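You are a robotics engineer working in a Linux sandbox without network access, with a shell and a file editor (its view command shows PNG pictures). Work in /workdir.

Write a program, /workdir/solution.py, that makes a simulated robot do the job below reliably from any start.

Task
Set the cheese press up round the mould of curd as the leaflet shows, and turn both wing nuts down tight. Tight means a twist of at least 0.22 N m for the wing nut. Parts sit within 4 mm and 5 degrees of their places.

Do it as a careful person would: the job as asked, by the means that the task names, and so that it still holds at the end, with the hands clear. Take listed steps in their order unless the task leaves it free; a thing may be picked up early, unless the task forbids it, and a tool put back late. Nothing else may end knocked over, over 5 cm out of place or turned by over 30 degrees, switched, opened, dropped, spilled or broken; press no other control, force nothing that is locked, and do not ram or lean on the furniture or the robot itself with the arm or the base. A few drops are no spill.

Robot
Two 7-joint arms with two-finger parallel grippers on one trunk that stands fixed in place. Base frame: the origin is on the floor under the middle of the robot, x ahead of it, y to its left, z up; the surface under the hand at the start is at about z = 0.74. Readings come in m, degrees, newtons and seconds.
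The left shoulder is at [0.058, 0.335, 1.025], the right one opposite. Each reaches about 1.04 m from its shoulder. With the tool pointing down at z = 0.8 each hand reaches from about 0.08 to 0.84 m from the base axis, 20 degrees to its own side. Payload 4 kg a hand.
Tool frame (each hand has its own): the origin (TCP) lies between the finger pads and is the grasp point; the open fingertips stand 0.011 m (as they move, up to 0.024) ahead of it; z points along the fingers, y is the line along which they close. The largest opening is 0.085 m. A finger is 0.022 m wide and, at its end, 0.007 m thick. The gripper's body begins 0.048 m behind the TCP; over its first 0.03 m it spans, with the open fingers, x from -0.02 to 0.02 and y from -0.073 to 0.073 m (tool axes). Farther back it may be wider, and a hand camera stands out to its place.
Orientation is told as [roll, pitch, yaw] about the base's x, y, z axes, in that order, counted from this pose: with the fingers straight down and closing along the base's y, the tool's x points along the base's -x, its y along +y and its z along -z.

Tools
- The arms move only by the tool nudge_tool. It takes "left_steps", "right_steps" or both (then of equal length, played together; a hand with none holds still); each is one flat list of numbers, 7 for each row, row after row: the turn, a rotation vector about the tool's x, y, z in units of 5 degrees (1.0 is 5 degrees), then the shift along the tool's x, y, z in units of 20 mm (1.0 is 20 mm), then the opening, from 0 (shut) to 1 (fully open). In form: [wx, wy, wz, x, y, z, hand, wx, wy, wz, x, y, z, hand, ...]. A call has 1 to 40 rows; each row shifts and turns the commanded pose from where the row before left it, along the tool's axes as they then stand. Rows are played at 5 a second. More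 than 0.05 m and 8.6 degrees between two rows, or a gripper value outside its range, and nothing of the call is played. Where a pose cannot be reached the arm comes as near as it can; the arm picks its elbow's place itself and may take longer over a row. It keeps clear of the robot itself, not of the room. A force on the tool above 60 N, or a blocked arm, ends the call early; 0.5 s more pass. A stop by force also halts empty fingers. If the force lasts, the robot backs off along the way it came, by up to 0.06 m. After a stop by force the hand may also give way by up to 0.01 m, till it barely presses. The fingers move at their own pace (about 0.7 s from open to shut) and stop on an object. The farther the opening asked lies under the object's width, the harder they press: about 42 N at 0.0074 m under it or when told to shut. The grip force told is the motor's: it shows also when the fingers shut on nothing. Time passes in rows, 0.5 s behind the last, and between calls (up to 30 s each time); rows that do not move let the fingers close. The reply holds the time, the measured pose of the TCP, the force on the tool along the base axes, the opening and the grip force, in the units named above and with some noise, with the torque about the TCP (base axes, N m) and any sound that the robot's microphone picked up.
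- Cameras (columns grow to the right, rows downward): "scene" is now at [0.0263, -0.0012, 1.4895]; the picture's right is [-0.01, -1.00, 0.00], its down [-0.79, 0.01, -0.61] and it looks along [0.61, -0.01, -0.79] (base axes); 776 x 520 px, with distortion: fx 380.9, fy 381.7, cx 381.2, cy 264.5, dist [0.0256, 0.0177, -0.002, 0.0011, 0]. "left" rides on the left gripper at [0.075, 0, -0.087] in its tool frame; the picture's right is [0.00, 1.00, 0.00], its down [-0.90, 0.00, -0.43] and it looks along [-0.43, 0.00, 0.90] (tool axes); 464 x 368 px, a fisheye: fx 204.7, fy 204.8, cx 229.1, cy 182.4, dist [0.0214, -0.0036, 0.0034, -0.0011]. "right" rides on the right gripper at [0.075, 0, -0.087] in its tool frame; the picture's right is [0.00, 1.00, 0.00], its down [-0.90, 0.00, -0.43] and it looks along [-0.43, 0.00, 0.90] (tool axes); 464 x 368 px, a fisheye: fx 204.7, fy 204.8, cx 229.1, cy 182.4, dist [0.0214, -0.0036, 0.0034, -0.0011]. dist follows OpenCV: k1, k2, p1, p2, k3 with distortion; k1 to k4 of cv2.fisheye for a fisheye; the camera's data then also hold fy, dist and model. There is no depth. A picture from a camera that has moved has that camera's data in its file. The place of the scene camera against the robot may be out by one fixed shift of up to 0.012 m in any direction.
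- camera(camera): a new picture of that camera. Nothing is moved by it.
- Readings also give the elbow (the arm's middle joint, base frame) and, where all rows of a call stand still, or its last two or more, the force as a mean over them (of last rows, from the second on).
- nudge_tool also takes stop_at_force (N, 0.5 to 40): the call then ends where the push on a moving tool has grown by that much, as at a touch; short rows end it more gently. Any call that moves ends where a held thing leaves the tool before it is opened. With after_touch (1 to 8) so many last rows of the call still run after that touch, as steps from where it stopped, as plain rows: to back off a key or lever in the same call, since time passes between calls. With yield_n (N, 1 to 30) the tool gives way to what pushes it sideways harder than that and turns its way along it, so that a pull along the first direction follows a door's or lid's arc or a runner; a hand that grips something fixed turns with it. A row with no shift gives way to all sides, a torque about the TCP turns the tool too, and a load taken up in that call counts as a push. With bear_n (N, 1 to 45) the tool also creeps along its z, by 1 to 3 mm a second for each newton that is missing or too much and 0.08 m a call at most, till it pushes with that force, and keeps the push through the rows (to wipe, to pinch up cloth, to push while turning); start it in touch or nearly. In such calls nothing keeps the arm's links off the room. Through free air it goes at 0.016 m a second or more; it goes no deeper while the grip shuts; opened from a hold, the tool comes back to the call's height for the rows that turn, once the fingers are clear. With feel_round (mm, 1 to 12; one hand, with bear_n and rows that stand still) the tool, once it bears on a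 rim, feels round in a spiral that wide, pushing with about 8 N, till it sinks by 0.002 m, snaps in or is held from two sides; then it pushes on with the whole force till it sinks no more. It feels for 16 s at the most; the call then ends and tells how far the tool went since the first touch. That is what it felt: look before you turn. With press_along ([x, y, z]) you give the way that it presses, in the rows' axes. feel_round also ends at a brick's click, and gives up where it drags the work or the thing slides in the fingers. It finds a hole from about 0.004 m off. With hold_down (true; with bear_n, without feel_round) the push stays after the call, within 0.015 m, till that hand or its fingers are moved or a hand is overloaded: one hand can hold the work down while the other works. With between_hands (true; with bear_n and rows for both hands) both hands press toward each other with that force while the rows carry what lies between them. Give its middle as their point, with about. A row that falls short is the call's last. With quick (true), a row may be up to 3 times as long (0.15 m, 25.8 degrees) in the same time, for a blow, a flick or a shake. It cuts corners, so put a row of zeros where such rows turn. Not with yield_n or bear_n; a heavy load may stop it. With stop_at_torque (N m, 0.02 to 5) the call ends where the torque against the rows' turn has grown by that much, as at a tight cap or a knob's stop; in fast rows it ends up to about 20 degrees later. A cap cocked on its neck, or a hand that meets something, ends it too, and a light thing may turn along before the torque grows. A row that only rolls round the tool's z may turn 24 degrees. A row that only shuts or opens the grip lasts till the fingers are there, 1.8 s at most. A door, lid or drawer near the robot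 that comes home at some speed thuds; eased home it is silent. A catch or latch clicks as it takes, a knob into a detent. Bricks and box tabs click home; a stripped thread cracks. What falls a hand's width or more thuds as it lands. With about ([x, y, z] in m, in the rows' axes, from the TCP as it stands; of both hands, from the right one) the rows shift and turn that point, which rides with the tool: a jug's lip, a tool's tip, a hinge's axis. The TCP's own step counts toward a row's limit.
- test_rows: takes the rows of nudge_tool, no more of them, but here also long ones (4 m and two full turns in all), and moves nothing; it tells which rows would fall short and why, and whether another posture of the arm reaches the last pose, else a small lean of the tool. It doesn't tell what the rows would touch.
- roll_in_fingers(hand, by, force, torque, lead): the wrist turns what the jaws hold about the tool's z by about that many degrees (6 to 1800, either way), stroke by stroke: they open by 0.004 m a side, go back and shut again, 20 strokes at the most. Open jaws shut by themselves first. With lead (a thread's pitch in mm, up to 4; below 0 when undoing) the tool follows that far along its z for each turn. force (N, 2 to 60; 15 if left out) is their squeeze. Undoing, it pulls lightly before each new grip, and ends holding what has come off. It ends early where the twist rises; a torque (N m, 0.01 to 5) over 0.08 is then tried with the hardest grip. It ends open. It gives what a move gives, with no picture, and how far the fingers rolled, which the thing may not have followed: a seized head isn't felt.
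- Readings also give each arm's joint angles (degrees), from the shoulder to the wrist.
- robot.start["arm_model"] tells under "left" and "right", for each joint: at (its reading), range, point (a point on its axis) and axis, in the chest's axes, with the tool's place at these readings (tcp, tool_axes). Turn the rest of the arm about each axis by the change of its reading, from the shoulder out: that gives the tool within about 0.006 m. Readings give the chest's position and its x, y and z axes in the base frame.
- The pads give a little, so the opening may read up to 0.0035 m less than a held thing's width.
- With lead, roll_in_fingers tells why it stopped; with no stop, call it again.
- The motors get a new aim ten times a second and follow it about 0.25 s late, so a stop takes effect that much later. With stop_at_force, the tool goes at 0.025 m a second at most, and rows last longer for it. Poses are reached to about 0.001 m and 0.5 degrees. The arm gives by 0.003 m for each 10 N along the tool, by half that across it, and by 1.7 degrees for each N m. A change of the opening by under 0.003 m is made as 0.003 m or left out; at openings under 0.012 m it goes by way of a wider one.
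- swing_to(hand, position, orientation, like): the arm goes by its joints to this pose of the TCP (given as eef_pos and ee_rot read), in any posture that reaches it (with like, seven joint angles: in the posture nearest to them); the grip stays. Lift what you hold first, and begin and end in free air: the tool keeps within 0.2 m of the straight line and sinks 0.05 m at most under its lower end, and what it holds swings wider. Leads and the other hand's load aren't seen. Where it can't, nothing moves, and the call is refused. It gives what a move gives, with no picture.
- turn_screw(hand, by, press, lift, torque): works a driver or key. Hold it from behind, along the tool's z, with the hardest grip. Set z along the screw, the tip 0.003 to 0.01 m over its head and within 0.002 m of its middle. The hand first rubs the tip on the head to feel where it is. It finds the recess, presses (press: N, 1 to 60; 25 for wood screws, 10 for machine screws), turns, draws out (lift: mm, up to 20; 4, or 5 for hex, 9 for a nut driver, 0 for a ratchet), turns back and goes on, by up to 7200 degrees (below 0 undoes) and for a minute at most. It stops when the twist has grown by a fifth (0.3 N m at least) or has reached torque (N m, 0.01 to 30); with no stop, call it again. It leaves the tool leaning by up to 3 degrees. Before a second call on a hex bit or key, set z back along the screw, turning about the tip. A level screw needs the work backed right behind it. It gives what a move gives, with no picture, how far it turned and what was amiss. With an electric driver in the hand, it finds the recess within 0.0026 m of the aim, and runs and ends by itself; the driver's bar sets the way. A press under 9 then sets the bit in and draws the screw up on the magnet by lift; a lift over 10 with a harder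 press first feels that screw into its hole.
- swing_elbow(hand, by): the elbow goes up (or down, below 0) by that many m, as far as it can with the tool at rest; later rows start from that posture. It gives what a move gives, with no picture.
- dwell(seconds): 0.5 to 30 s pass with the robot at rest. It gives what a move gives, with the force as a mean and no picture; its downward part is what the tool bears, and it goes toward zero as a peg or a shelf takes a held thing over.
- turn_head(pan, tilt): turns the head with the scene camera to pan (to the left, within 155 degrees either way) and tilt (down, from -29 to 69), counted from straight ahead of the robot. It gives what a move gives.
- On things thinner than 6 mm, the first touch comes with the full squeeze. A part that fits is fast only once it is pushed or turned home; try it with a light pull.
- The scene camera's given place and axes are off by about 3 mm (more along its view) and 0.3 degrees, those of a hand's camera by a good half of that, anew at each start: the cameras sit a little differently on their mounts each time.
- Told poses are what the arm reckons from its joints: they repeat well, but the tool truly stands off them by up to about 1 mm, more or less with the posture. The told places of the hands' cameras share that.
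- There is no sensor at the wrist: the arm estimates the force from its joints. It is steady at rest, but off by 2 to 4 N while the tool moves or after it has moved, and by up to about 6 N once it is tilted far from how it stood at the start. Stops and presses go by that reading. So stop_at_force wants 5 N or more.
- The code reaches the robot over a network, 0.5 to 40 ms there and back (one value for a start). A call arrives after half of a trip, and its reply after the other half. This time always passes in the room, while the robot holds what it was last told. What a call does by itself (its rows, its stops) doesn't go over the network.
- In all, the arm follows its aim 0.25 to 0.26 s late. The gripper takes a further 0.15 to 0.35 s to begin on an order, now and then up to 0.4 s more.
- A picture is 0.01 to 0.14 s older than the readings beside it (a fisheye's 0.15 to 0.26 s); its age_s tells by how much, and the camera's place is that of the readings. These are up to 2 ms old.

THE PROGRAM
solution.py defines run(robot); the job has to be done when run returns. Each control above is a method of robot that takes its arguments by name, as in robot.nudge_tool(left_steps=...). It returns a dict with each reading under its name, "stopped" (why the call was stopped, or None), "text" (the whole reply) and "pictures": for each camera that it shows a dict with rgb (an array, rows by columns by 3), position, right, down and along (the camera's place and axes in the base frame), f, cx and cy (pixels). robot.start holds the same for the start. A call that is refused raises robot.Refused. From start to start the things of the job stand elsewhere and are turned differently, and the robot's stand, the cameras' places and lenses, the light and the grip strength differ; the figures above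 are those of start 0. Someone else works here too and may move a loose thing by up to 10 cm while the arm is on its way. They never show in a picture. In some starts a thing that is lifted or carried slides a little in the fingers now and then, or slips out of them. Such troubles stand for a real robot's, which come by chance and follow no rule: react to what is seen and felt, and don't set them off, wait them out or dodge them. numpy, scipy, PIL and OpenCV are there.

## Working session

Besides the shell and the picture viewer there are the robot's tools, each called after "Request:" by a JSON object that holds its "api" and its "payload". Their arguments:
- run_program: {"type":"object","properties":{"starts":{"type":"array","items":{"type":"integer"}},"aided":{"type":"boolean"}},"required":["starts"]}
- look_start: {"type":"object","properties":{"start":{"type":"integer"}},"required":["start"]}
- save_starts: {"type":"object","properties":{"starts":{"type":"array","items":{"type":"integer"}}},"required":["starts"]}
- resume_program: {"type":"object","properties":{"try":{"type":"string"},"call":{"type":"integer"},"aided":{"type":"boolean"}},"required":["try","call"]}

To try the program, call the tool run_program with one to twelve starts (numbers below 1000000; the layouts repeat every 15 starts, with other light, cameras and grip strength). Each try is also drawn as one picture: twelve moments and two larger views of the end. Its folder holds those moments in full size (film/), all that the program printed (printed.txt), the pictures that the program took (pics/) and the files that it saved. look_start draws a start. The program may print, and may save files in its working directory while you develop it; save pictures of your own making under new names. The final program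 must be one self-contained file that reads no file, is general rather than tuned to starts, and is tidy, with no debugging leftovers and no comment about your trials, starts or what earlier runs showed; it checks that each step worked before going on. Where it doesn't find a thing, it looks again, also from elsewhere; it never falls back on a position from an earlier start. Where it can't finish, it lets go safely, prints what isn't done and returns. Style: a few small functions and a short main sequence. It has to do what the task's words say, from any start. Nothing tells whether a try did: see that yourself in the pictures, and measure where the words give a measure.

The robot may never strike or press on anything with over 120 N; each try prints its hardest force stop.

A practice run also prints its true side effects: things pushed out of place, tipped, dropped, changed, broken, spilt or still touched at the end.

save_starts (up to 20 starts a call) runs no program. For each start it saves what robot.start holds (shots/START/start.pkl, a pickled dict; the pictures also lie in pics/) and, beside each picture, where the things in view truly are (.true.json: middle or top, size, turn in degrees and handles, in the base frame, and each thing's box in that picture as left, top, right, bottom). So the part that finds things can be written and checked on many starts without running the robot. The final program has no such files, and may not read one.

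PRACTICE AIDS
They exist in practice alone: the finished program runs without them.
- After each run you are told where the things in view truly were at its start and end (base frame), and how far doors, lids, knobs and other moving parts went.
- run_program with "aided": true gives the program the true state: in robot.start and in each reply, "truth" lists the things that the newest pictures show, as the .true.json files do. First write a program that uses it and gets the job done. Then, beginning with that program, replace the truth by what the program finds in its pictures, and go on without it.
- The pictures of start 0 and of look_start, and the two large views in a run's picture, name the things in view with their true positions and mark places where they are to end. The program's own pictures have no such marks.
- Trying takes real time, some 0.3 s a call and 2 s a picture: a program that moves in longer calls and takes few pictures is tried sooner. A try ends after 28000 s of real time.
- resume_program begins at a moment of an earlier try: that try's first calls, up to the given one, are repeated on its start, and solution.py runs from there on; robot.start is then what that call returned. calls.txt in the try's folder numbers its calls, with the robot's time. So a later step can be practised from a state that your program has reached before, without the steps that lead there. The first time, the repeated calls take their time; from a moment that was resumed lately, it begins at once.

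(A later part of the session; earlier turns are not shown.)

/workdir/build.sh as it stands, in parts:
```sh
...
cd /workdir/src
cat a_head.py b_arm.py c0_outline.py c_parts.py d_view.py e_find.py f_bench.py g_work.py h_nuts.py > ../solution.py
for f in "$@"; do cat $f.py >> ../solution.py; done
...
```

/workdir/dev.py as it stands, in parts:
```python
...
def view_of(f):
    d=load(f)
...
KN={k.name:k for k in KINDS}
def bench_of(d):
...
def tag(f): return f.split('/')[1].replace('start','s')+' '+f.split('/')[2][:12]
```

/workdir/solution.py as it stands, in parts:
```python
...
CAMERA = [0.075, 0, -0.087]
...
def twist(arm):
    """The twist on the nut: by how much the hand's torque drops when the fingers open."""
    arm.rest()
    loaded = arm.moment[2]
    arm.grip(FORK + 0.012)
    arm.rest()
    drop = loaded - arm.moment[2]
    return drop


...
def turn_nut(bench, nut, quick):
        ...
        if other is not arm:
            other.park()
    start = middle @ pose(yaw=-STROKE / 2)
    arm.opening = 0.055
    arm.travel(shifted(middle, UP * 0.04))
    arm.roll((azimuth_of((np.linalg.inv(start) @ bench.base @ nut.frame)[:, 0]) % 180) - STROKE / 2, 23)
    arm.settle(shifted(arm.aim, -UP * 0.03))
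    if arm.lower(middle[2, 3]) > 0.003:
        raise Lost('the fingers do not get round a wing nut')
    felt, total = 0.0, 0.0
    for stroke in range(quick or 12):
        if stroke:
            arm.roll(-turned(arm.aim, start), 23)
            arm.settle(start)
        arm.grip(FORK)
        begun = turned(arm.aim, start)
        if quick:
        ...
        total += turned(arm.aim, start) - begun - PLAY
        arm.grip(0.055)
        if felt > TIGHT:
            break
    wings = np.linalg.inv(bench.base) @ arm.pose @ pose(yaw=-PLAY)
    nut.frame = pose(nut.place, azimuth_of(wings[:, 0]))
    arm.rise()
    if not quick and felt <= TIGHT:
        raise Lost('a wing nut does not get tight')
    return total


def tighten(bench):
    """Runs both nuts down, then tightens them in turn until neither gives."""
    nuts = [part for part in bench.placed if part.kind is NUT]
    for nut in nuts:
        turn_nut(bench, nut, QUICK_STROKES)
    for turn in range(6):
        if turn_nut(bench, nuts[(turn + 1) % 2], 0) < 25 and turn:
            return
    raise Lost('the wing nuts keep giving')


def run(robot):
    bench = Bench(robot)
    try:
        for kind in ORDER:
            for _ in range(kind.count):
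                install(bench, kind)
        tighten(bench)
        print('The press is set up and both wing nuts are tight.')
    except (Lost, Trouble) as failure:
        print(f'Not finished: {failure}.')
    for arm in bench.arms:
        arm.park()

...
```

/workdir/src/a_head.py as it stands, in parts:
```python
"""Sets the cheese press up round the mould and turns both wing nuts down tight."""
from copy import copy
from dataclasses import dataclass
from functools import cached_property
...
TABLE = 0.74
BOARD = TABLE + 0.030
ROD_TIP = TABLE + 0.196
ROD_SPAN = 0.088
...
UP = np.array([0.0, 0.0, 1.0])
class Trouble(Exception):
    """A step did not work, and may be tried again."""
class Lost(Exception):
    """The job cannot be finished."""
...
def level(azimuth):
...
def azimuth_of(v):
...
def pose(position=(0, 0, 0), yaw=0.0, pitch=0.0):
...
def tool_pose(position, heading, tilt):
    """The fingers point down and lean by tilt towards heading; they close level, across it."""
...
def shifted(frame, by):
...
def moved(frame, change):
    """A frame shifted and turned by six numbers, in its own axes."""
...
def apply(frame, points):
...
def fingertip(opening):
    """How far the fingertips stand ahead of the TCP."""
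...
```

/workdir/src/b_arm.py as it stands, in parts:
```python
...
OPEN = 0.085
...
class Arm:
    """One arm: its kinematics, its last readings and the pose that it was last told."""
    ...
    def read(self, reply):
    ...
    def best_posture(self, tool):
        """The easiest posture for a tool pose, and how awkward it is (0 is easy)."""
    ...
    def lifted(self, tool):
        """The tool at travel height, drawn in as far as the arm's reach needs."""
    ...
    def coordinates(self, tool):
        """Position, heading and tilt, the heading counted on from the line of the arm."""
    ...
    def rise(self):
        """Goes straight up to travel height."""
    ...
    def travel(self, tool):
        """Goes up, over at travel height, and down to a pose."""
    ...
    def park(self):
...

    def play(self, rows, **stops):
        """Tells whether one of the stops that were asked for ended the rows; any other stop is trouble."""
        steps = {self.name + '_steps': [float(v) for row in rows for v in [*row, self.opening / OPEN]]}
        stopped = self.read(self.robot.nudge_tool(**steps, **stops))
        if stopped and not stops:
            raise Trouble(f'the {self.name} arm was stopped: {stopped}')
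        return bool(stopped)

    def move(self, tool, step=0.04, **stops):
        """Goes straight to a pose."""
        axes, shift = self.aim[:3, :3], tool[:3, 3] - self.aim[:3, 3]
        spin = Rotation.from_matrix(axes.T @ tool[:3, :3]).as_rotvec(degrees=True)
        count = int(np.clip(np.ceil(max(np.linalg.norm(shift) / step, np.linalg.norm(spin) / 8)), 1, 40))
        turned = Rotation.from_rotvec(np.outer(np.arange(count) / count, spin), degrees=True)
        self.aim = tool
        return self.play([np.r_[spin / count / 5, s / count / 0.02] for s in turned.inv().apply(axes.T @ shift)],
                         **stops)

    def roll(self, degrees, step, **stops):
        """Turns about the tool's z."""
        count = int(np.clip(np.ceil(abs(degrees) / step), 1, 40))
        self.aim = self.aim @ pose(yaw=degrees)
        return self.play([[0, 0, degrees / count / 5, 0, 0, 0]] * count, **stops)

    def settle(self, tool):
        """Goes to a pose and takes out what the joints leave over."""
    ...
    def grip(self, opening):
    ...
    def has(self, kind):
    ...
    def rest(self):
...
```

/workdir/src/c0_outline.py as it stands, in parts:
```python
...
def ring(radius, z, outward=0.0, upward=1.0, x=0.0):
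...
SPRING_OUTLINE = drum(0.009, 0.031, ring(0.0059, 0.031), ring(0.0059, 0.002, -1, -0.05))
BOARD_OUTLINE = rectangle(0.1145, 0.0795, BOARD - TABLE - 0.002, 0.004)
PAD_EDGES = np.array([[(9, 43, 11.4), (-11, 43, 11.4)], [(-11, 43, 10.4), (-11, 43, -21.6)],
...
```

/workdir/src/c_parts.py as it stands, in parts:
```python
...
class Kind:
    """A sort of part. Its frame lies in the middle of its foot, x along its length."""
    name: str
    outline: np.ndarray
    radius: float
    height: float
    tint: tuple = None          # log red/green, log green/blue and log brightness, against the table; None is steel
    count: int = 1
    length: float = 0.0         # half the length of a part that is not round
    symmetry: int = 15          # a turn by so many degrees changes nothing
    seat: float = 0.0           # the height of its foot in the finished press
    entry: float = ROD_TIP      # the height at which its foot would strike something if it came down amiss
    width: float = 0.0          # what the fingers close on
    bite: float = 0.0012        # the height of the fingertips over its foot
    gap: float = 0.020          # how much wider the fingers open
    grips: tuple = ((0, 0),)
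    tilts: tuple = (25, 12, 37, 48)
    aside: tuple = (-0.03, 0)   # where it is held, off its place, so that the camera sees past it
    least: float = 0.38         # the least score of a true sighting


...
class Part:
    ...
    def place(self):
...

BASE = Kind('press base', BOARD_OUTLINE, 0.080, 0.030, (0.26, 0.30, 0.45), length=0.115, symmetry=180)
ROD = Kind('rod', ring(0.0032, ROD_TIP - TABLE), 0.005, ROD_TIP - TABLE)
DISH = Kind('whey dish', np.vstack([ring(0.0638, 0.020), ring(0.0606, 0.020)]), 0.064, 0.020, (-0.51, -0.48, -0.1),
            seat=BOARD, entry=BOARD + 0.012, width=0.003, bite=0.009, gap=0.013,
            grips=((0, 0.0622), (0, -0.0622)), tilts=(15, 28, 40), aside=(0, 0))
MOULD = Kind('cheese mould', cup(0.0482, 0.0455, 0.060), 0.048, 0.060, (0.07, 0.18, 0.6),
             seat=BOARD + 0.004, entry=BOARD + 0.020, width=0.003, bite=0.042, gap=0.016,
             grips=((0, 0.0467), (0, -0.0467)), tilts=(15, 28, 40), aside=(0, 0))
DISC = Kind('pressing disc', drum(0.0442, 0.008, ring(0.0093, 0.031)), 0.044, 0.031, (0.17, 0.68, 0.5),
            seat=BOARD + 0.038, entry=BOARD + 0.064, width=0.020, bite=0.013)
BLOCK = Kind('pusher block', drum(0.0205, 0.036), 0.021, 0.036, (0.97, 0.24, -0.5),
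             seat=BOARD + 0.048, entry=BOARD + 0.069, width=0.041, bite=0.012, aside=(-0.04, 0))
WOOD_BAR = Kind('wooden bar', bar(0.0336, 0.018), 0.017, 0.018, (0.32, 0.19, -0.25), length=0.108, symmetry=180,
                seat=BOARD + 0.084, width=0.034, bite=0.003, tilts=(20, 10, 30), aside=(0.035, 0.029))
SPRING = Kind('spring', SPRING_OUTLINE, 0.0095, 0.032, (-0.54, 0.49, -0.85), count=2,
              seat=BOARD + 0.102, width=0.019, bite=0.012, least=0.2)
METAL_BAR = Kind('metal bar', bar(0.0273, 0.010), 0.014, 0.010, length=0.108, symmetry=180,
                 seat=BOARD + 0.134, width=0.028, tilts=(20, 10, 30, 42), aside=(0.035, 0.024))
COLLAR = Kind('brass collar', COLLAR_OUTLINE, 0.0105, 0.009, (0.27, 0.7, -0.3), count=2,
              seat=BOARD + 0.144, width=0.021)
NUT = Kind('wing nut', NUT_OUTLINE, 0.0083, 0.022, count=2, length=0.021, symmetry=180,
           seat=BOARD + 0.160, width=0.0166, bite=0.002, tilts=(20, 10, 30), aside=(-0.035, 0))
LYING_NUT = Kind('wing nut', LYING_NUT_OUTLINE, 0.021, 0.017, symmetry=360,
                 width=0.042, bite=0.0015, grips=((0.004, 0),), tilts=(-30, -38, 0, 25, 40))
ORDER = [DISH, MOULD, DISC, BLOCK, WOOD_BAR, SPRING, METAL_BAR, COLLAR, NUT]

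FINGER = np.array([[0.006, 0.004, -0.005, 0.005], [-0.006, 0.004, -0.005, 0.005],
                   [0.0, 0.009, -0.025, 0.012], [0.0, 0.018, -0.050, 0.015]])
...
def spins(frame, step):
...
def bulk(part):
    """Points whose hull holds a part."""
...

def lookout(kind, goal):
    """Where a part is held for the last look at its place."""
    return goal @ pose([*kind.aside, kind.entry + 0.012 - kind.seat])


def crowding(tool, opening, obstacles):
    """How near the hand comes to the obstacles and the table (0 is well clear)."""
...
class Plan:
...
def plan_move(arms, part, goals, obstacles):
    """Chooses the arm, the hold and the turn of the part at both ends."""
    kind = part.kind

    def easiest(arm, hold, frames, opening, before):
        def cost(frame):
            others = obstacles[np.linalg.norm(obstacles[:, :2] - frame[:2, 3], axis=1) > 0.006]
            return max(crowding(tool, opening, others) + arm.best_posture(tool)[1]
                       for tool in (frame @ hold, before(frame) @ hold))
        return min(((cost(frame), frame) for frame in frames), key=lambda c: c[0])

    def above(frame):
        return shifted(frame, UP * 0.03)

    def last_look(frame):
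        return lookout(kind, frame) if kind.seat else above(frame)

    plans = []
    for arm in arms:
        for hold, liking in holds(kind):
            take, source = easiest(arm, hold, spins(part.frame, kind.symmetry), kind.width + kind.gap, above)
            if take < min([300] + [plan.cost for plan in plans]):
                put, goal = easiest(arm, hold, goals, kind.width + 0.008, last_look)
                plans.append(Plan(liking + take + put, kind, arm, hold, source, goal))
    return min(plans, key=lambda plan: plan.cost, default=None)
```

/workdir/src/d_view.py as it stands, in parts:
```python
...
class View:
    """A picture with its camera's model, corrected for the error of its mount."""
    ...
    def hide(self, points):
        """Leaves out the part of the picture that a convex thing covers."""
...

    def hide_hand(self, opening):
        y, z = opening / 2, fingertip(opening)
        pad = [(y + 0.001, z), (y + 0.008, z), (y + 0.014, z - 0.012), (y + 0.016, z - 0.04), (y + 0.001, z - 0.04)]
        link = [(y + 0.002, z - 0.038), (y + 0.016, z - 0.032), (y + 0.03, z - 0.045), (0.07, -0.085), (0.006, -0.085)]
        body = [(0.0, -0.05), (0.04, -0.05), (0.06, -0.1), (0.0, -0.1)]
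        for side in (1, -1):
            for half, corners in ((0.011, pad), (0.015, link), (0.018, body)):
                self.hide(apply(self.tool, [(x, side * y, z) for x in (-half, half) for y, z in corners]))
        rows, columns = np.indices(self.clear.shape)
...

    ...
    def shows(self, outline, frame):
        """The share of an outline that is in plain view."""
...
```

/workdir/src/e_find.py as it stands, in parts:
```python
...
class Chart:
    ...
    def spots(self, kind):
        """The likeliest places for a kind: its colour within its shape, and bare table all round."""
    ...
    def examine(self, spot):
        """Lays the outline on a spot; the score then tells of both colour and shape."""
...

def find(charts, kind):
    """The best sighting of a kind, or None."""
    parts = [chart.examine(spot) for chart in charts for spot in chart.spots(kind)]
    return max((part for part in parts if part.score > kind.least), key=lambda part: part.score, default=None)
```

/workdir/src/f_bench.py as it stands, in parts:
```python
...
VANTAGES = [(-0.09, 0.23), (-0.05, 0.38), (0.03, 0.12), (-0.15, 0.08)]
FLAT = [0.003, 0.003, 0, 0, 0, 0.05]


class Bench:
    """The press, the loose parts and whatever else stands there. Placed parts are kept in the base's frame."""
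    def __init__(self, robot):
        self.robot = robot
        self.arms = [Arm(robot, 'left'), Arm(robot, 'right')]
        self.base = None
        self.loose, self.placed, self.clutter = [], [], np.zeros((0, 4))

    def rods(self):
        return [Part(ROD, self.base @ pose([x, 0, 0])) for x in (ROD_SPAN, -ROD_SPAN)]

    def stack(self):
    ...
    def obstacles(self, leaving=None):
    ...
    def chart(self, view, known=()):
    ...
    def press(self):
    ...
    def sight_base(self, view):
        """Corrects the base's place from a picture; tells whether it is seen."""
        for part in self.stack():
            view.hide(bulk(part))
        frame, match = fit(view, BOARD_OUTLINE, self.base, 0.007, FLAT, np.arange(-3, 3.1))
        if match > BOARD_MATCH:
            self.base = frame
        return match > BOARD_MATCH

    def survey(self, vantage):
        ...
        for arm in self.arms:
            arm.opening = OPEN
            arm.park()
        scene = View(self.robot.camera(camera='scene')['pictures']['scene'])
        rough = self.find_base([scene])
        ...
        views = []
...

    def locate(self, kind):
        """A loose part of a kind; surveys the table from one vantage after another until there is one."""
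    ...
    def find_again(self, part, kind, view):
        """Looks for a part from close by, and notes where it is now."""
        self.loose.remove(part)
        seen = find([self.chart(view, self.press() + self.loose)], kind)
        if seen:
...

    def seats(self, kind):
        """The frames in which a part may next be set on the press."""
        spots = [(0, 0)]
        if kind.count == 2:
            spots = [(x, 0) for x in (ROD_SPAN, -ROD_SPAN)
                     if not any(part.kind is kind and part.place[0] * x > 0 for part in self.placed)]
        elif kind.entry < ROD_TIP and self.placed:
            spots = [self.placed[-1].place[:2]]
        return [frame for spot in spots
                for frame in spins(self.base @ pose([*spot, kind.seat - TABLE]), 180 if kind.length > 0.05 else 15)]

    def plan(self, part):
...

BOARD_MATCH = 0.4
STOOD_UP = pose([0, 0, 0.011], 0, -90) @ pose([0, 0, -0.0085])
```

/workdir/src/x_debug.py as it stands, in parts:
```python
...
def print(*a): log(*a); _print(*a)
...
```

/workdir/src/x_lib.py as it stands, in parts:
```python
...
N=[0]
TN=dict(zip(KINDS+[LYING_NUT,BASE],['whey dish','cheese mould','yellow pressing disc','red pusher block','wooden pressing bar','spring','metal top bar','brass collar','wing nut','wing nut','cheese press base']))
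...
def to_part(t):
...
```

```bash
cd /workdir; sed -i 's/bite=0.012, least=0.2)/bite=0.012, least=0.3)/' src/c_parts.py; cat > u10.py <<'E'
exec(open('dev.py').read())
import sys
seen=set()
for f in sorted(glob.glob(sys.argv[1])):
    v,d=view_of(f); key=(f.split('/')[1],tuple(np.round(v.centre,2)),d['kind'])
    if key in seen: continue
    seen.add(key); kind=KN[d['kind']]; b=bench_of(d)
    part=min(b.loose,key=lambda p:np.linalg.norm(p.place-d['source'][:3,3])); b.loose.remove(part)
    c=b.chart(v,b.press()+b.loose); sp=c.spots(kind); ex=[c.examine(s) for s in sp]
    T=[to_part(t) for t in d['truth'] if t['name']==TN[kind]]
    print(tag(f),[(round(float(s.score),2),round(float(e.score),2),round(min([np.linalg.norm((e.place-t.place)[:2]) for t in T]+[9])*1000,1)) for s,e in zip(sp,ex)],c.table_colour.round())
E
python3 u10.py 'runs/016*/*approach.pkl' 2>&1 | sed 's/np.float64//g'
```

```text
016_s0 v003_dish_ap [(0.55, 0.5, (0.3))] [ 84.  97. 104.]
016_s0 v007_mould_a [(0.68, 0.69, (2.2)), (0.26, 0.14, (292.8))] [ 98. 107. 115.]
016_s0 v011_disc_ap [(0.86, 0.65, (1.6))] [101. 116. 123.]
016_s0 v015_block_a [(1.0, 0.6, (1.9))] [ 88.  97. 105.]
016_s0 v019_bar_app [(0.72, 0.47, (1.1)), (0.44, 0.13, (161.6))] [110. 120. 130.]
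016_s0 v023_spring_ [(0.69, 0.5, (1.1))] [103. 119. 128.]
016_s0 v028_spring_ [(0.73, 0.53, (1.7))] [ 87.  98. 106.]
016_s0 v032_bar_app [(0.69, 0.66, (2.6)), (0.34, 0.15, (108.7))] [ 91.  98. 104.]
016_s0 v036_collar_ [(0.76, 0.55, (1.1))] [ 87.  98. 105.]
016_s0 v037_collar_ [(0.85, 0.72, (0.7)), (0.5, 0.4, (341.4))] [103. 120. 129.]
016_s0 v058_collar_ [(0.77, 0.52, (1.1))] [ 85.  95. 102.]
016_s1 v003_dish_ap [(0.57, 0.5, (1.1))] [ 85.  97. 105.]
016_s1 v007_mould_a [(0.72, 0.66, (0.4)), (0.44, 0.1, (415.2))] [70. 79. 82.]
016_s1 v011_disc_ap [(0.87, 0.68, (1.2))] [102. 116. 123.]
016_s1 v015_block_a [(0.96, 0.55, (0.1))] [89. 97. 96.]
016_s1 v019_bar_app [(0.65, 0.44, (1.2)), (0.49, 0.13, (140.2))] [101. 115. 127.]
016_s1 v116_spring_ [(0.68, 0.5, (1.2))] [ 92. 106. 116.]
016_s1 v120_spring_ [(0.72, 0.59, (0.5))] [83. 93. 97.]
016_s1 v122_spring_ [(0.72, 0.54, (1.5))] [86. 94. 97.]
016_s1 v126_bar_app [(0.71, 0.66, (0.6)), (0.52, 0.23, (137.3))] [84. 93. 96.]
016_s1 v130_collar_ [(0.9, 0.68, (1.6)), (0.51, 0.38, (288.4))] [ 96. 109. 120.]
016_s1 v135_collar_ [(0.86, 0.73, (1.5))] [81. 89. 91.]
016_s1 v139_collar_ [(0.86, 0.74, (1.2))] [ 90.  98. 101.]
016_s1 v148_nut_app [(0.99, 0.65, (0.9)), (0.63, 0.2, (203.9))] [82. 92. 96.]
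016_s1 v149_nut_app [(1.0, 0.79, (1.0)), (0.68, 0.2, (242.9))] [81. 91. 96.]
016_s1 v153_nut_app [(1.0, 0.53, (1.5)), (0.74, 0.3, (205.3))] [ 85.  97. 108.]
016_s1 v154_nut_app [(1.0, 0.74, (0.4)), (0.59, 0.22, (260.8))] [ 88. 100. 109.]
016_s12 v003_dish_ap [(0.5, 0.45, (0.3))] [105. 122. 138.]
016_s12 v007_mould_a [(0.63, 0.68, (1.8)), (0.29, 0.13, (293.9))] [105. 121. 132.]
016_s12 v011_disc_ap [(0.86, 0.64, (0.7))] [115. 131. 141.]
016_s12 v015_block_a [(0.98, 0.59, (1.5))] [ 94. 107. 115.]
016_s12 v019_bar_app [(0.68, 0.48, (1.1)), (0.47, 0.14, (122.4))] [121. 138. 151.]
016_s12 v023_spring_ [(0.7, 0.54, (0.2))] [ 87.  98. 107.]
016_s12 v027_spring_ [(0.63, 0.48, (2.4))] [115. 127. 129.]
016_s12 v031_bar_app [(0.71, 0.73, (0.9)), (0.32, 0.21, (178.7))] [114. 127. 133.]
016_s12 v035_bar_app [(0.71, 0.73, (0.7)), (0.36, 0.13, (62.3))] [108. 119. 126.]
016_s12 v039_bar_app [(0.69, 0.72, (0.8)), (0.37, 0.14, (63.3))] [114. 126. 132.]
016_s12 v059_bar_app [(0.68, 0.71, (1.6)), (0.43, 0.22, (178.1))] [118. 130. 135.]
016_s3 v003_dish_ap [(0.5, 0.5, (1.4))] [102. 109. 116.]
016_s3 v005_dish_ap [(0.54, 0.49, (1.7))] [80. 86. 89.]
016_s3 v009_mould_a [(0.67, 0.65, (2.0)), (0.2, 0.02, (335.3))] [80. 90. 92.]
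016_s3 v010_mould_a [(0.66, 0.63, (3.0)), (0.19, 0.02, (332.0))] [78. 87. 89.]
016_s3 v014_disc_ap [(0.86, 0.67, (0.6))] [ 91.  98. 100.]
016_s3 v015_disc_ap [(0.87, 0.68, (0.8))] [86. 92. 94.]
016_s3 v019_block_a [(1.0, 0.59, (1.7))] [85. 91. 92.]
016_s3 v023_bar_app [(0.59, 0.46, (0.8)), (0.4, 0.11, (149.1))] [83. 89. 91.]
016_s3 v031_spring_ [(0.72, 0.51, (0.9))] [87. 93. 95.]
016_s3 v035_spring_ [(0.72, 0.51, (3.1))] [88. 93. 92.]
016_s3 v039_bar_app [(0.64, 0.61, (2.6)), (0.43, 0.03, (249.0))] [70. 75. 77.]
016_s3 v043_collar_ [(0.89, 0.67, (1.6))] [71. 77. 79.]
016_s3 v044_collar_ [(0.89, 0.71, (0.9)), (0.48, 0.36, (243.5))] [106. 114. 119.]
016_s3 v048_collar_ [(0.78, 0.51, (2.4))] [68. 73. 76.]
016_s3 v051_collar_ [(0.63, 0.48, (2.8))] [68. 73. 75.]
```

```bash
cd /workdir; python3 - <<'E'
def sub(p,*pairs):
    s=open('src/'+p).read()
    for a,b in pairs:
        assert a in s,(p,a)
        s=s.replace(a,b)
    open('src/'+p,'w').write(s)
sub('a_head.py',("from copy import copy\n","from contextlib import suppress\nfrom copy import copy\n"))
sub('c0_outline.py',("BOARD_OUTLINE =","DISH_OUTLINE = np.vstack([ring(0.0638, 0.020), ring(0.0606, 0.020)])\nBOARD_OUTLINE ="))
sub('c_parts.py',
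 ("    aside: tuple = (-0.03, 0)   # where it is held, off its place, so that the camera sees past it\n",""),
 ("np.vstack([ring(0.0638, 0.020), ring(0.0606, 0.020)])","DISH_OUTLINE"),
 (", aside=(0, 0)",""),(", aside=(-0.04, 0)",""),(", aside=(0.035, 0.029)",""),(", aside=(0.035, 0.024)",""),(", aside=(-0.035, 0)",""),
 ("length=0.115, symmetry=180)","length=0.115, symmetry=180, least=0.33)"),
 ("FINGER = np","STOOD_UP = pose([0, 0, 0.011], 0, -90) @ pose([0, 0, -0.0085])\n\nCAMERA = [0.075, 0, -0.087]\nFINGER = np"),
 ("ORDER = [DISH, MOULD, DISC, BLOCK, WOOD_BAR, SPRING, METAL_BAR, COLLAR, NUT]\n\n","ORDER = [DISH, MOULD, DISC, BLOCK, WOOD_BAR, SPRING, METAL_BAR, COLLAR, NUT]\n"),
 ('''def lookout(kind, goal):
    """Where a part is held for the last look at its place."""
    return goal @ pose([*kind.aside, kind.entry + 0.012 - kind.seat])
''','''def lookout(kind, goal, hold):
    """The tool's pose for the last look at a part's place; for a rod, with the camera over its tip."""
    ahead, aside = apply(hold, CAMERA)[0], (0, 0)
    if kind.length > 0.05:
        aside = ROD_SPAN - ahead, kind.radius + 0.011
    elif kind.entry == ROD_TIP:
        aside = -max(ahead, kind.radius + 0.018, kind.length + 0.014), 0
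    return goal @ pose([*aside, kind.entry + 0.012 - kind.seat]) @ hold
'''),
 ('''    def easiest(arm, hold, frames, opening, before):
        def cost(frame):
            others = obstacles[np.linalg.norm(obstacles[:, :2] - frame[:2, 3], axis=1) > 0.006]
            return max(crowding(tool, opening, others) + arm.best_posture(tool)[1]
                       for tool in (frame @ hold, before(frame) @ hold))
        return min(((cost(frame), frame) for frame in frames), key=lambda c: c[0])

    def above(frame):
        return shifted(frame, UP * 0.03)

    def last_look(frame):
        return lookout(kind, frame) if kind.seat else above(frame)

''','''    def easiest(arm, hold, frames, opening):
        def cost(frame):
            others = obstacles[(np.linalg.norm(obstacles[:, :2] - frame[:2, 3], axis=1) > 0.006)
                               & (obstacles[:, 3] > frame[2, 3] + 0.002)]
            before = lookout(kind, frame, hold) if frame[2, 3] > BOARD - 0.001 else shifted(frame @ hold, UP * 0.03)
            return max(crowding(tool, opening, others) + arm.best_posture(tool)[1] for tool in (frame @ hold, before))
        return min(((cost(frame), frame) for frame in frames), key=lambda c: c[0])

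'''),
 ("kind.width + kind.gap, above)","kind.width + kind.gap)"),("kind.width + 0.008, last_look)","kind.width + 0.008)"))
sub('d_view.py',("    def hide_hand(self",'''    def without(self, parts):
        view = copy(self)
        view.clear = self.clear.copy()
        for part in parts:
            view.hide(bulk(part))
        return view

    def hide_hand(self'''))
sub('e_find.py',('''def find(charts, kind):
    """The best sighting of a kind, or None."""
    parts = [chart.examine(spot) for chart in charts for spot in chart.spots(kind)]
''','''def find(charts, kind, expected=None):
    """The best sighting of a kind, or None. One that lies where it is expected counts for more."""
    parts = [chart.examine(spot) for chart in charts for spot in chart.spots(kind)]
    for part in parts:
        part.score += 0.15 * bool(expected and np.linalg.norm(part.place - expected.place) < 0.015)
'''))
sub('b_arm.py',('''    def play(self, rows, **stops):
        """Tells whether one of the stops that were asked for ended the rows; any other stop is trouble."""
        steps = {self.name + '_steps': [float(v) for row in rows for v in [*row, self.opening / OPEN]]}
        stopped = self.read(self.robot.nudge_tool(**steps, **stops))
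        if stopped and not stops:
            raise Trouble(f'the {self.name} arm was stopped: {stopped}')
        return bool(stopped)

    def move(self, tool, step=0.04, **stops):
        """Goes straight to a pose."""
''','''    def play(self, rows, **stops):
        steps = {self.name + '_steps': [float(v) for row in rows for v in [*row, self.opening / OPEN]]}
        return self.read(self.robot.nudge_tool(**steps, **stops))

    def move(self, tool, step=0.04, **stops):
        """Goes straight to a pose. Tells whether it was stopped, which is trouble unless a stop was asked for."""
'''),('''        return self.play([np.r_[spin / count / 5, s / count / 0.02] for s in turned.inv().apply(axes.T @ shift)],
                         **stops)
''','''        stopped = self.play([np.r_[spin / 5, s / 0.02] / count for s in turned.inv().apply(axes.T @ shift)], **stops)
        if stopped and not stops:
            raise Trouble(f'the {self.name} arm was {stopped}')
        return stopped
'''),('"""Turns about the tool\'s z."""','"""Turns about the tool\'s z; tells whether it was stopped."""'))
sub('f_bench.py',("FLAT = [0.003, 0.003, 0, 0, 0, 0.05]\n",""),
 ("        self.base = None\n","        self.base, self.in_hand = None, None\n"),
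 ('''        """Corrects the base's place from a picture; tells whether it is seen."""
        for part in self.stack():
            view.hide(bulk(part))
        frame, match = fit(view, BOARD_OUTLINE, self.base, 0.007, FLAT, np.arange(-3, 3.1))
        if match > BOARD_MATCH:
            self.base = frame
        return match > BOARD_MATCH
''','''        """Corrects the base's place, if enough of it is in view; gives the correction."""
        view, before = view.without(self.stack()), self.base
        if view.shows(BASE.outline, before) > 0.25:
            frame, match = fit_flat(view, Part(BASE, before), 0.007, np.arange(-3, 3.1))
            if match < 0.45:
                raise Trouble('the base is not where it was')
            self.base = frame
        return self.base @ np.linalg.inv(before)
'''),
 ("self.press() + self.loose)], kind)","self.press() + self.loose)], kind, part)"),
 ('''        spots = [(0, 0)]
        if kind.count == 2:
            spots = [(x, 0) for x in (ROD_SPAN, -ROD_SPAN)
                     if not any(part.kind is kind and part.place[0] * x > 0 for part in self.placed)]
        elif kind.entry < ROD_TIP and self.placed:
            spots = [self.placed[-1].place[:2]]
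        return [frame for spot in spots
                for frame in spins(self.base @ pose([*spot, kind.seat - TABLE]), 180 if kind.length > 0.05 else 15)]
''','''        free = [x for x in ((ROD_SPAN, -ROD_SPAN) if kind.count == 2 else (0,))
                if not any(part.kind is kind and part.place[0] * x > 0 for part in self.placed)]
        return [frame for x in free
                for frame in spins(self.base @ pose([x, 0, kind.seat - TABLE]), 180 if kind.length > 0.05 else 15)]
'''),
 ('''

BOARD_MATCH = 0.4
STOOD_UP = pose([0, 0, 0.011], 0, -90) @ pose([0, 0, -0.0085])
''',''))
E
cat > src/g_work.py <<'E'


# ---------------------------------------------------------------- moving parts

SEATED = 0.0025         # a part that ends less than this above its seat is home
IN_PLACE = 0.0028


def nearest_spin(part, frame):
    return max(spins(part.frame, part.kind.symmetry), key=lambda spun: spun[:, 0] @ frame[:, 0])


def approach(bench, kind):
    """Brings a hand over a part, and follows the part if it has been moved."""
    for _ in range(5):
        part = bench.locate(kind)
        plan = bench.plan(part)
        bench.make_way(plan.arm)
        plan.arm.opening = min(OPEN, part.kind.width + part.kind.gap + 0.02)
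        plan.arm.travel(shifted(plan.source @ plan.hold @ pose([0, 0, -0.04]), UP * 0.04))
        seen = bench.find_again(part, kind, plan.arm.look())
        if seen and seen.kind is part.kind:
            source = nearest_spin(seen, plan.source)
            if np.linalg.norm(seen.place - part.place) < 0.012 and source[:, 0] @ plan.source[:, 0] > 0.98:
                plan.source = source
                return seen, plan
    raise Trouble(f'the {kind.name} is not where it was seen')


def pick_up(bench, plan, frame):
    arm, kind, tool = plan.arm, plan.kind, frame @ plan.hold
    bench.in_hand, arm.opening = plan, kind.width + kind.gap
    arm.move(shifted(tool, UP * 0.035), step=0.015)
    if arm.lower(tool[2, 3]) > 0.003:
        raise Trouble(f'something is in the way beside the {kind.name}')
    arm.grip(0)
    if not arm.has(kind):
        raise Trouble(f'the fingers missed the {kind.name}')
    arm.rise()


def let_go(bench):
    plan, bench.in_hand = bench.in_hand, None
    plan.arm.grip(max(plan.arm.opening, plan.kind.width + 0.010))
    plan.arm.rise()


def set_down(bench, frame):
    """Sets the held part on the table."""
    arm, tool = bench.in_hand.arm, frame @ bench.in_hand.hold
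    arm.travel(shifted(tool, UP * 0.03))
    arm.lower(tool[2, 3] - 0.001)
    let_go(bench)


def put_back(bench):
    """Empties the hand after trouble."""
    plan = bench.in_hand
    if plan and plan.arm.has(plan.kind):
        set_down(bench, plan.source)
    elif plan:
        let_go(bench)


def sight(bench, plan):
    """Looks at the held part and at its place; gives the tool's pose that brings the one to the other."""
    arm, kind = plan.arm, plan.kind
    view = arm.look()
    if not arm.has(kind):
        raise Trouble(f'the {kind.name} slipped out of the fingers')
    held, _ = fit_held(view, kind, plan.hold)
    view = view.without([Part(kind, held)])
    plan.goal = bench.sight_base(view) @ plan.goal
    tool = plan.goal @ np.linalg.inv(held) @ arm.pose
    if kind.entry == ROD_TIP:
        rod = min(bench.rods(), key=lambda rod: np.linalg.norm(rod.place - view.centre))
        tip, match = fit(view, ROD.outline, rod.frame, (0.002, 0.002, 0), [0.0007, 0.0007, 0, 0, 0, 0])
        tool = shifted(tool, (tip[:3, 3] - rod.place) * (match > 0.5))
    return tool


def work_in(arm, tool, reach):
    """Lowers the held part; where it strikes, tries all round, and again at each new ledge. Tells if it is home."""
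    height, round_about = tool[2, 3] + 0.001, reach * level(np.array([0, 180, 60, 240, 120, 300]))
    short, tries = arm.lower(height), list(round_about)
    while short > SEATED and tries:
        aside = shifted(tool, tries.pop())
        arm.move(shifted(arm.aim, UP * 0.003))
        arm.settle(shifted(aside, UP * (short + 0.004)))
        before, short = short, arm.lower(height)
        if short < before - 0.004:
            tool, tries = aside, list(round_about)
    return short <= SEATED


def insert(bench, plan):
    """Brings the held part into its place and lets go of it."""
    arm, kind = plan.arm, plan.kind
    depth = kind.entry - kind.seat
    arm.travel(arm.lifted(lookout(kind, plan.goal, plan.hold)))
    tool = sight(bench, plan)
    for reach in (0.0013, 0.002, 0.001, 0.0028):
        arm.move(lookout(kind, plan.goal, np.linalg.inv(plan.goal) @ tool), step=0.015)
        tool = sight(bench, plan)
        arm.move(shifted(tool, UP * (depth + 0.012)), step=0.015)
        arm.settle(shifted(tool, UP * (depth + 0.005)))
        if work_in(arm, tool, reach) and arm.has(kind):
            return let_go(bench)
        arm.move(shifted(arm.aim, UP * (tool[2, 3] + depth + 0.012 - arm.aim[2, 3])), step=0.004)
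    raise Trouble(f'the {kind.name} does not go into its place')


def inspect(bench, plan):
    """Looks down on the part that was let go; gives its frame."""
    arm, kind = plan.arm, plan.kind
    arm.opening = OPEN
    arm.move(arm.lifted(shifted(arm.aim, (plan.goal[:3, 3] - apply(arm.aim, CAMERA)) * [1, 1, 0])))
    view = arm.look()
    frame, match = fit_flat(view, Part(kind, plan.goal), 0.008, np.arange(-6, 6.1, 1.5) if kind.length else [0])
    if match < 0.3:
        raise Trouble(f'the {kind.name} is not to be seen in its place')
    plan.goal = bench.sight_base(view.without([Part(kind, frame)])) @ plan.goal
    return frame


def mount(bench, plan):
    """Sets the held part on the press; one that is not held in place by a rod is set again if it sits askew."""
    for last in (False, False, True):
        insert(bench, plan)
        frame = inspect(bench, plan)
        if last or plan.kind.entry == ROD_TIP or np.linalg.norm((frame - plan.goal)[:2, 3]) < IN_PLACE:
            return bench.placed.append(Part(plan.kind, np.linalg.inv(bench.base) @ frame))
        pick_up(bench, plan, frame)


def left_nut(frame):
    """The nut that was set down in this frame of a lying nut."""
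    if frame[2, 2] > 0.5:
        return Part(LYING_NUT, frame)
    return Part(NUT, pose([*apply(frame, [0, 0, 0.0085])[:2], TABLE], azimuth_of(frame[:, 1])))


def install(bench, kind):
    """Fetches one part of a kind and sets it in its place on the press."""
    for _ in range(9):
        try:
            put_back(bench)
            part, plan = approach(bench, kind)
            pick_up(bench, plan, plan.source)
            bench.loose.remove(part)
            if part.kind is not LYING_NUT:
                return mount(bench, plan)
            set_down(bench, plan.goal)
            bench.loose.append(left_nut(plan.goal))
        except Trouble as trouble:
            print(f'Trying again: {trouble}.')
    raise Lost(f'the {kind.name} could not be set in its place')
E
cat > src/h_nuts.py <<'E'


# ---------------------------------------------------------------- turning the nuts

FORK = 0.022            # the fingers stand this far apart to drive the wings
PLAY = 39               # degrees by which the wings then lag the hand
STROKE = 180 + PLAY
TIGHT = 0.33            # N m, with room for the error of the arm's estimate
STIFFNESS = 0.06        # N m for each degree that the hand turns on a seated nut
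FREE_STROKES = 10       # the thread is free for at least so many half turns


def fork_pose(bench, nut):
    """The arm that turns a nut, and its tool's pose in the middle of a stroke."""
    middle = np.r_[apply(bench.base, [np.sign(nut.place[0]) * ROD_SPAN, 0, 0])[:2], NUT.seat + 0.008]
    choices = []
    for arm in bench.arms:
        for lean in (0, 3, 6, 8, 10, 12):
            tool = tool_pose(middle, azimuth_of(middle - arm.shoulder), lean) @ pose([0, 0, 0.009 - fingertip(FORK)])
            choices.append((arm.best_posture(tool)[1] + lean ** 2 / 4, arm, tool))
    return min(choices, key=lambda choice: choice[0])[1:]


def turned(tool, since):
    return (azimuth_of((np.linalg.inv(since) @ tool)[:, 0]) + 30) % 360 - 30


def twist(arm):
    """The twist on the nut: by how much the hand's torque drops when the fingers open."""
    arm.rest()
    loaded = arm.moment[2]
    arm.grip(FORK + 0.012)
    arm.rest()
    drop = loaded - arm.moment[2]
    arm.grip(FORK)
    return drop


def pull_tight(arm):
    """Turns on by small steps as long as the nut resists; tells whether it is tight, measured twice."""
    felt = 0.0
    for step in range(6):
        arm.roll(np.clip((TIGHT + 0.15 - felt) / STIFFNESS, 2, 5), 2)
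        felt = twist(arm)
        if felt > TIGHT and twist(arm) > TIGHT - 0.05:
            return True
        if step and felt < 0.12:
            break
    return False


def stroke(arm, start, quick):
    """Turns to the end of a stroke, or until the nut is tight, which it tells."""
    pace, limit = (15, 0.7) if quick else (3, 0.3)
    while (left := STROKE - turned(arm.aim, start)) > 1:
        if arm.roll(min(left, 40 * pace), pace, stop_at_torque=limit) and pull_tight(arm):
            return True
    return False


def turn_nut(bench, nut, quick):
    """Turns a nut quickly along its free thread, or else slowly until it is tight. Gives how far it went."""
    arm, middle = fork_pose(bench, nut)
    bench.make_way(arm)
    start = middle @ pose(yaw=-STROKE / 2)
    arm.opening = 0.055
    arm.travel(shifted(middle, UP * 0.04))
    arm.roll(azimuth_of((np.linalg.inv(start) @ bench.base @ nut.frame)[:, 0]) % 180 - STROKE / 2, 23)
    arm.settle(shifted(arm.aim, -UP * 0.03))
    if arm.lower(middle[2, 3]) > 0.003:
        raise Lost('the fingers do not get round a wing nut')
    total = 0.0
    for count in range(FREE_STROKES if quick else 20):
        if count:
            arm.roll(-turned(arm.aim, start), 23)
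            arm.settle(start)
        arm.grip(FORK)
        begun = turned(arm.aim, start)
        tight = stroke(arm, start, quick)
        total += turned(arm.aim, start) - begun - PLAY
        arm.grip(0.055)
        if tight:
            break
    nut.frame = pose(nut.place, azimuth_of((np.linalg.inv(bench.base) @ arm.pose @ pose(yaw=-PLAY))[:, 0]))
    arm.rise()
    if not quick and not tight:
        raise Lost('a wing nut does not get tight')
    return total


def tighten(bench):
    """Runs both nuts down, then tightens them in turn until neither gives."""
    nuts = [part for part in bench.placed if part.kind is NUT]
    for nut in nuts:
        turn_nut(bench, nut, quick=True)
    for turn in range(7):
        if turn_nut(bench, nuts[(turn + 1) % 2], quick=False) < 30 and turn:
            return
    raise Lost('the wing nuts keep giving')


def run(robot):
    bench = Bench(robot)
    steps = [kind for kind in ORDER for _ in range(kind.count)]
    try:
        for kind in steps:
            install(bench, kind)
        tighten(bench)
        print('The press is set up and both wing nuts are tight.')
    except (Lost, Trouble) as failure:
        undone = [f'placing the {kind.name}' for kind in steps[len(bench.placed):]] + ['tightening the wing nuts']
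        print(f'Stopped because {failure}. Not done: {", ".join(undone)}.')
    with suppress(Trouble):
        put_back(bench)
        bench.make_way()
E
python3 - <<'E'
p='/workdir/src/f_bench.py'; s=open(p).read()
s=s.replace('''    def rods(self):''','''    def make_way(self, working=None):
        for arm in self.arms:
            if arm is not working:
                arm.park()

    def rods(self):''')
s=s.replace('''            arm.opening = OPEN
            arm.park()
        scene''','''            arm.opening = OPEN
        self.make_way()
        scene''')
open(p,'w').write(s)
E
cat > src/x_debug.py <<'E'

import time
import inspect as _insp
_look=Arm.look; _fit=fit; _find=find; _install=install; _lower=Arm.lower; _twist=twist; _plan=Bench.plan; _turn=turn_nut; _read=Arm.read; _run=run; _stroke=stroke
S=dict(kind='',truth=[],bench=None,log=[],t=0)
LIMIT=2100
def log(*a): S['log'].append(f"{S['t']:.0f} "+' '.join(map(str,a))); open('log.txt','w').write('\n'.join(S['log'])+'\n')
def read(self,reply):
    S['t']=reply.get('time_s',0)
    if reply.get('truth'): S['last']=reply['truth']
    if reply.get('sound'): log('SOUND',reply['sound'])
    if reply['stopped'] and 'force on the tool changed' not in reply['stopped'] and 'torque grew' not in reply['stopped']: log('STOP',reply['stopped'][:200])
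    r=_read(self,reply)
    if S['t']>LIMIT and not S.get('out'): S['out']=1; raise Lost('DEV TIME LIMIT')
    return r
Arm.read=read
def look(self):
    self.rest(); r=self.robot.camera(camera=self.name); N[0]+=1; fr=_insp.stack()[1]; L=fr.frame.f_locals; b=S['bench']
    S['truth']=r.get('truth') or []; plan=L.get('plan')
    pickle.dump(dict(pic=r['pictures'][self.name],tool=self.pose,w=self.width,side=self.name,truth=r.get('truth'),mount=self.mount_error,base=b.base,kind=plan and plan.kind.name,
        hold=plan and plan.hold,goal=plan and plan.goal,source=plan and plan.source,placed=[(p.kind.name,p.frame) for p in b.placed],loose=[(p.kind.name,p.kind is LYING_NUT,p.frame) for p in b.loose]),open(f"v{N[0]:03d}_{S['kind']}_{fr.function}.pkl",'wb'))
    view=View(r['pictures'][self.name],self.pose,self.mount_error); view.hide_hand(self.width); return view
Arm.look=look
def vs_truth(kind,frame):
    if kind is ROD:
        B=[t for t in S['truth'] if t['name']==TN[BASE]]
        if not B: return ''
        B=pose(B[0]['centre'],B[0]['yaw']); d=min((frame[:2,3]-apply(B,[x,0,0])[:2] for x in (ROD_SPAN,-ROD_SPAN)),key=np.linalg.norm); return f'err {np.round(d*1000,1)}'
    L=[t for t in S['truth'] if t['name']==TN[kind]]
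    if not L: return ''
    c=apply(frame,[0,0,0.098 if kind is BASE else kind.height/2]); t=min(L,key=lambda t:np.linalg.norm(c-t['centre']))
    return f"err {np.round((c-t['centre'])*1000,1)} truetilt {t['tilt']}"+(f" yaw {(azimuth_of(frame[:,0])-t['yaw']+90)%180-90:.1f}" if kind.length else '')
def say_fit(who,view,kind,frame,f,m):
    log(f"   v{N[0]} {who} {kind.name} m {m:.2f} vis {view.shows(kind.outline,f):.2f} moved {np.round((f-frame)[:3,3]*1000,1)} tilt {np.degrees(np.arccos(min(1,f[2,2]))):.1f}",vs_truth(kind,f))
_flat=fit_flat; _held=fit_held
def fit(view,outline,frame,*a,**k):
    f,m=_fit(view,outline,frame,*a,**k)
    if outline is ROD.outline: say_fit('tip',view,ROD,frame,f,m)
    return f,m
def fit_flat(view,part,*a,**k):
    f,m=_flat(view,part,*a,**k); who=_insp.stack()[1].function
    if who!='examine': say_fit(who,view,part.kind,part.frame,f,m)
    return f,m
def fit_held(view,kind,hold):
    f,m=_held(view,kind,hold); say_fit('held',view,kind,view.tool@np.linalg.inv(hold),f,m); return f,m
def find(charts,kind,e=None):
    p=_find(charts,kind,e); log(f'   v{N[0]} find',kind.name,p and f"{'lying' if p.kind is LYING_NUT else ''} {p.score:.2f} {np.round(p.place[:2],3)} {vs_truth(p.kind,p.frame) if len(charts)==1 else ''}"); return p
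def plan(self,part):
    p=_plan(self,part); a=p.arm; c,d=a.coordinates(p.source@p.hold),a.coordinates(p.goal@p.hold)
    log(f"plan {p.kind.name} {a.name} cost {p.cost:.0f} from {np.round(c[:2],2)} h {c[3]:.0f} tilt {c[4]:.0f} to {np.round(d[:2],2)} h {d[3]:.0f} tilt {d[4]:.0f}"); return p
Bench.plan=plan
def lower(self,h):
    r=_lower(self,h); log(f'   lower {_insp.stack()[1].function} short {r*1000:.1f} F {self.force} w {self.width} xy {np.round(self.pose[:2,3]*1000,1)}'); return r
Arm.lower=lower
def install(bench,kind):
    S['bench']=bench; S['kind']=kind.name.split()[-1]; _install(bench,kind); log('PLACED',kind.name,np.round(bench.placed[-1].place*1000,1))
def nut_truth(arm):
    L=[t for t in S.get('last',[]) if t['name']=='wing nut']
    if not L: return ''
    t=min(L,key=lambda t:np.linalg.norm(t['centre']-arm.pose[:3,3])); return f"nut {t['centre']} {t['yaw']} hand {azimuth_of(arm.pose[:,0]):.0f}"
def twist(arm):
    w=arm.width; r=_twist(arm); log(f'   twist {r:.2f} w {w}',nut_truth(arm)); return r
def stroke(arm,start,quick):
    r=_stroke(arm,start,quick); log('   stroke',quick,r,f'{turned(arm.aim,start):.0f} F {arm.force}',nut_truth(arm)); return r
def turn_nut(bench,nut,quick):
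    a,m=fork_pose(bench,nut); log('turn',a.name,f'lean {np.degrees(np.arccos(-m[2,2])):.0f}')
    r=_turn(bench,nut,quick); log('turned',quick,round(r)); return r
_print=print
def print(*a): log(*a); S['said']=a
def run(robot):
    _run(robot); log('cpu',round(time.process_time())); _print('t',S['t'],*S['said'])
E
./build.sh x_lib x_debug; cat tplan.py | head -40
```

```text
1275 ../solution.py
import pickle,json,glob,sys,time
exec(open('solution.py').read())
for s in range(15):
    T={}
    for f in glob.glob(f'shots/{s}/pics/*.true.json'):
        d=json.load(open(f)); L=d if isinstance(d,list) else d.get('things',d)
        for t in L: T[(t['name'],tuple(t['centre']))]=t
    T=list(T.values())
    if s==5: T.append(dict(name='cheese press base',centre=[.71,-.05,0],yaw=-90))
    class R: start=pickle.load(open(f'shots/{s}/start.pkl','rb'))
    W=World(); W.arms=[Arm(R,'left'),Arm(R,'right')]; W.base=base_of(T); W.parts=[p for p in map(to_part,T) if p]; W.fixed=[]
    out=[]; t0=time.time()
    for kind in KINDS:
        ps=sorted([p for p in W.parts if p.kind is kind or (kind is NUT and p.kind is LYING_NUT)],key=lambda p:-p.place[1])
        for p,x in zip(ps,(ROD_SPAN,-ROD_SPAN) if len(ps)==2 else (0,)):
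            goals=spins(W.base@pose([x,0,kind.seat]),180 if kind.length>0.1 else 15)
            if p.kind is LYING_NUT: goals=[pose([p.place[0],p.place[1],TABLE+0.011],yaw,-90)@pose([0,0,-0.0085]) for yaw in range(0,360,15)]
            pl=plan_move(W.arms,p,goals,obstacles(W,p))
            if pl is None: out.append(kind.name[-4:]+' NONE')
            else:
                c=pl.arm.coordinates(pl.source@pl.hold); d=pl.arm.coordinates(pl.goal@pl.hold)
                out.append(f"{kind.name[-4:]} {pl.arm.name[0]}{pl.cost:.0f} {c[3]:.0f}/{c[4]:.0f}>{d[3]:.0f}")
            W.parts.remove(p)
    print(s,round(time.time()-t0),' | '.join(out))
```

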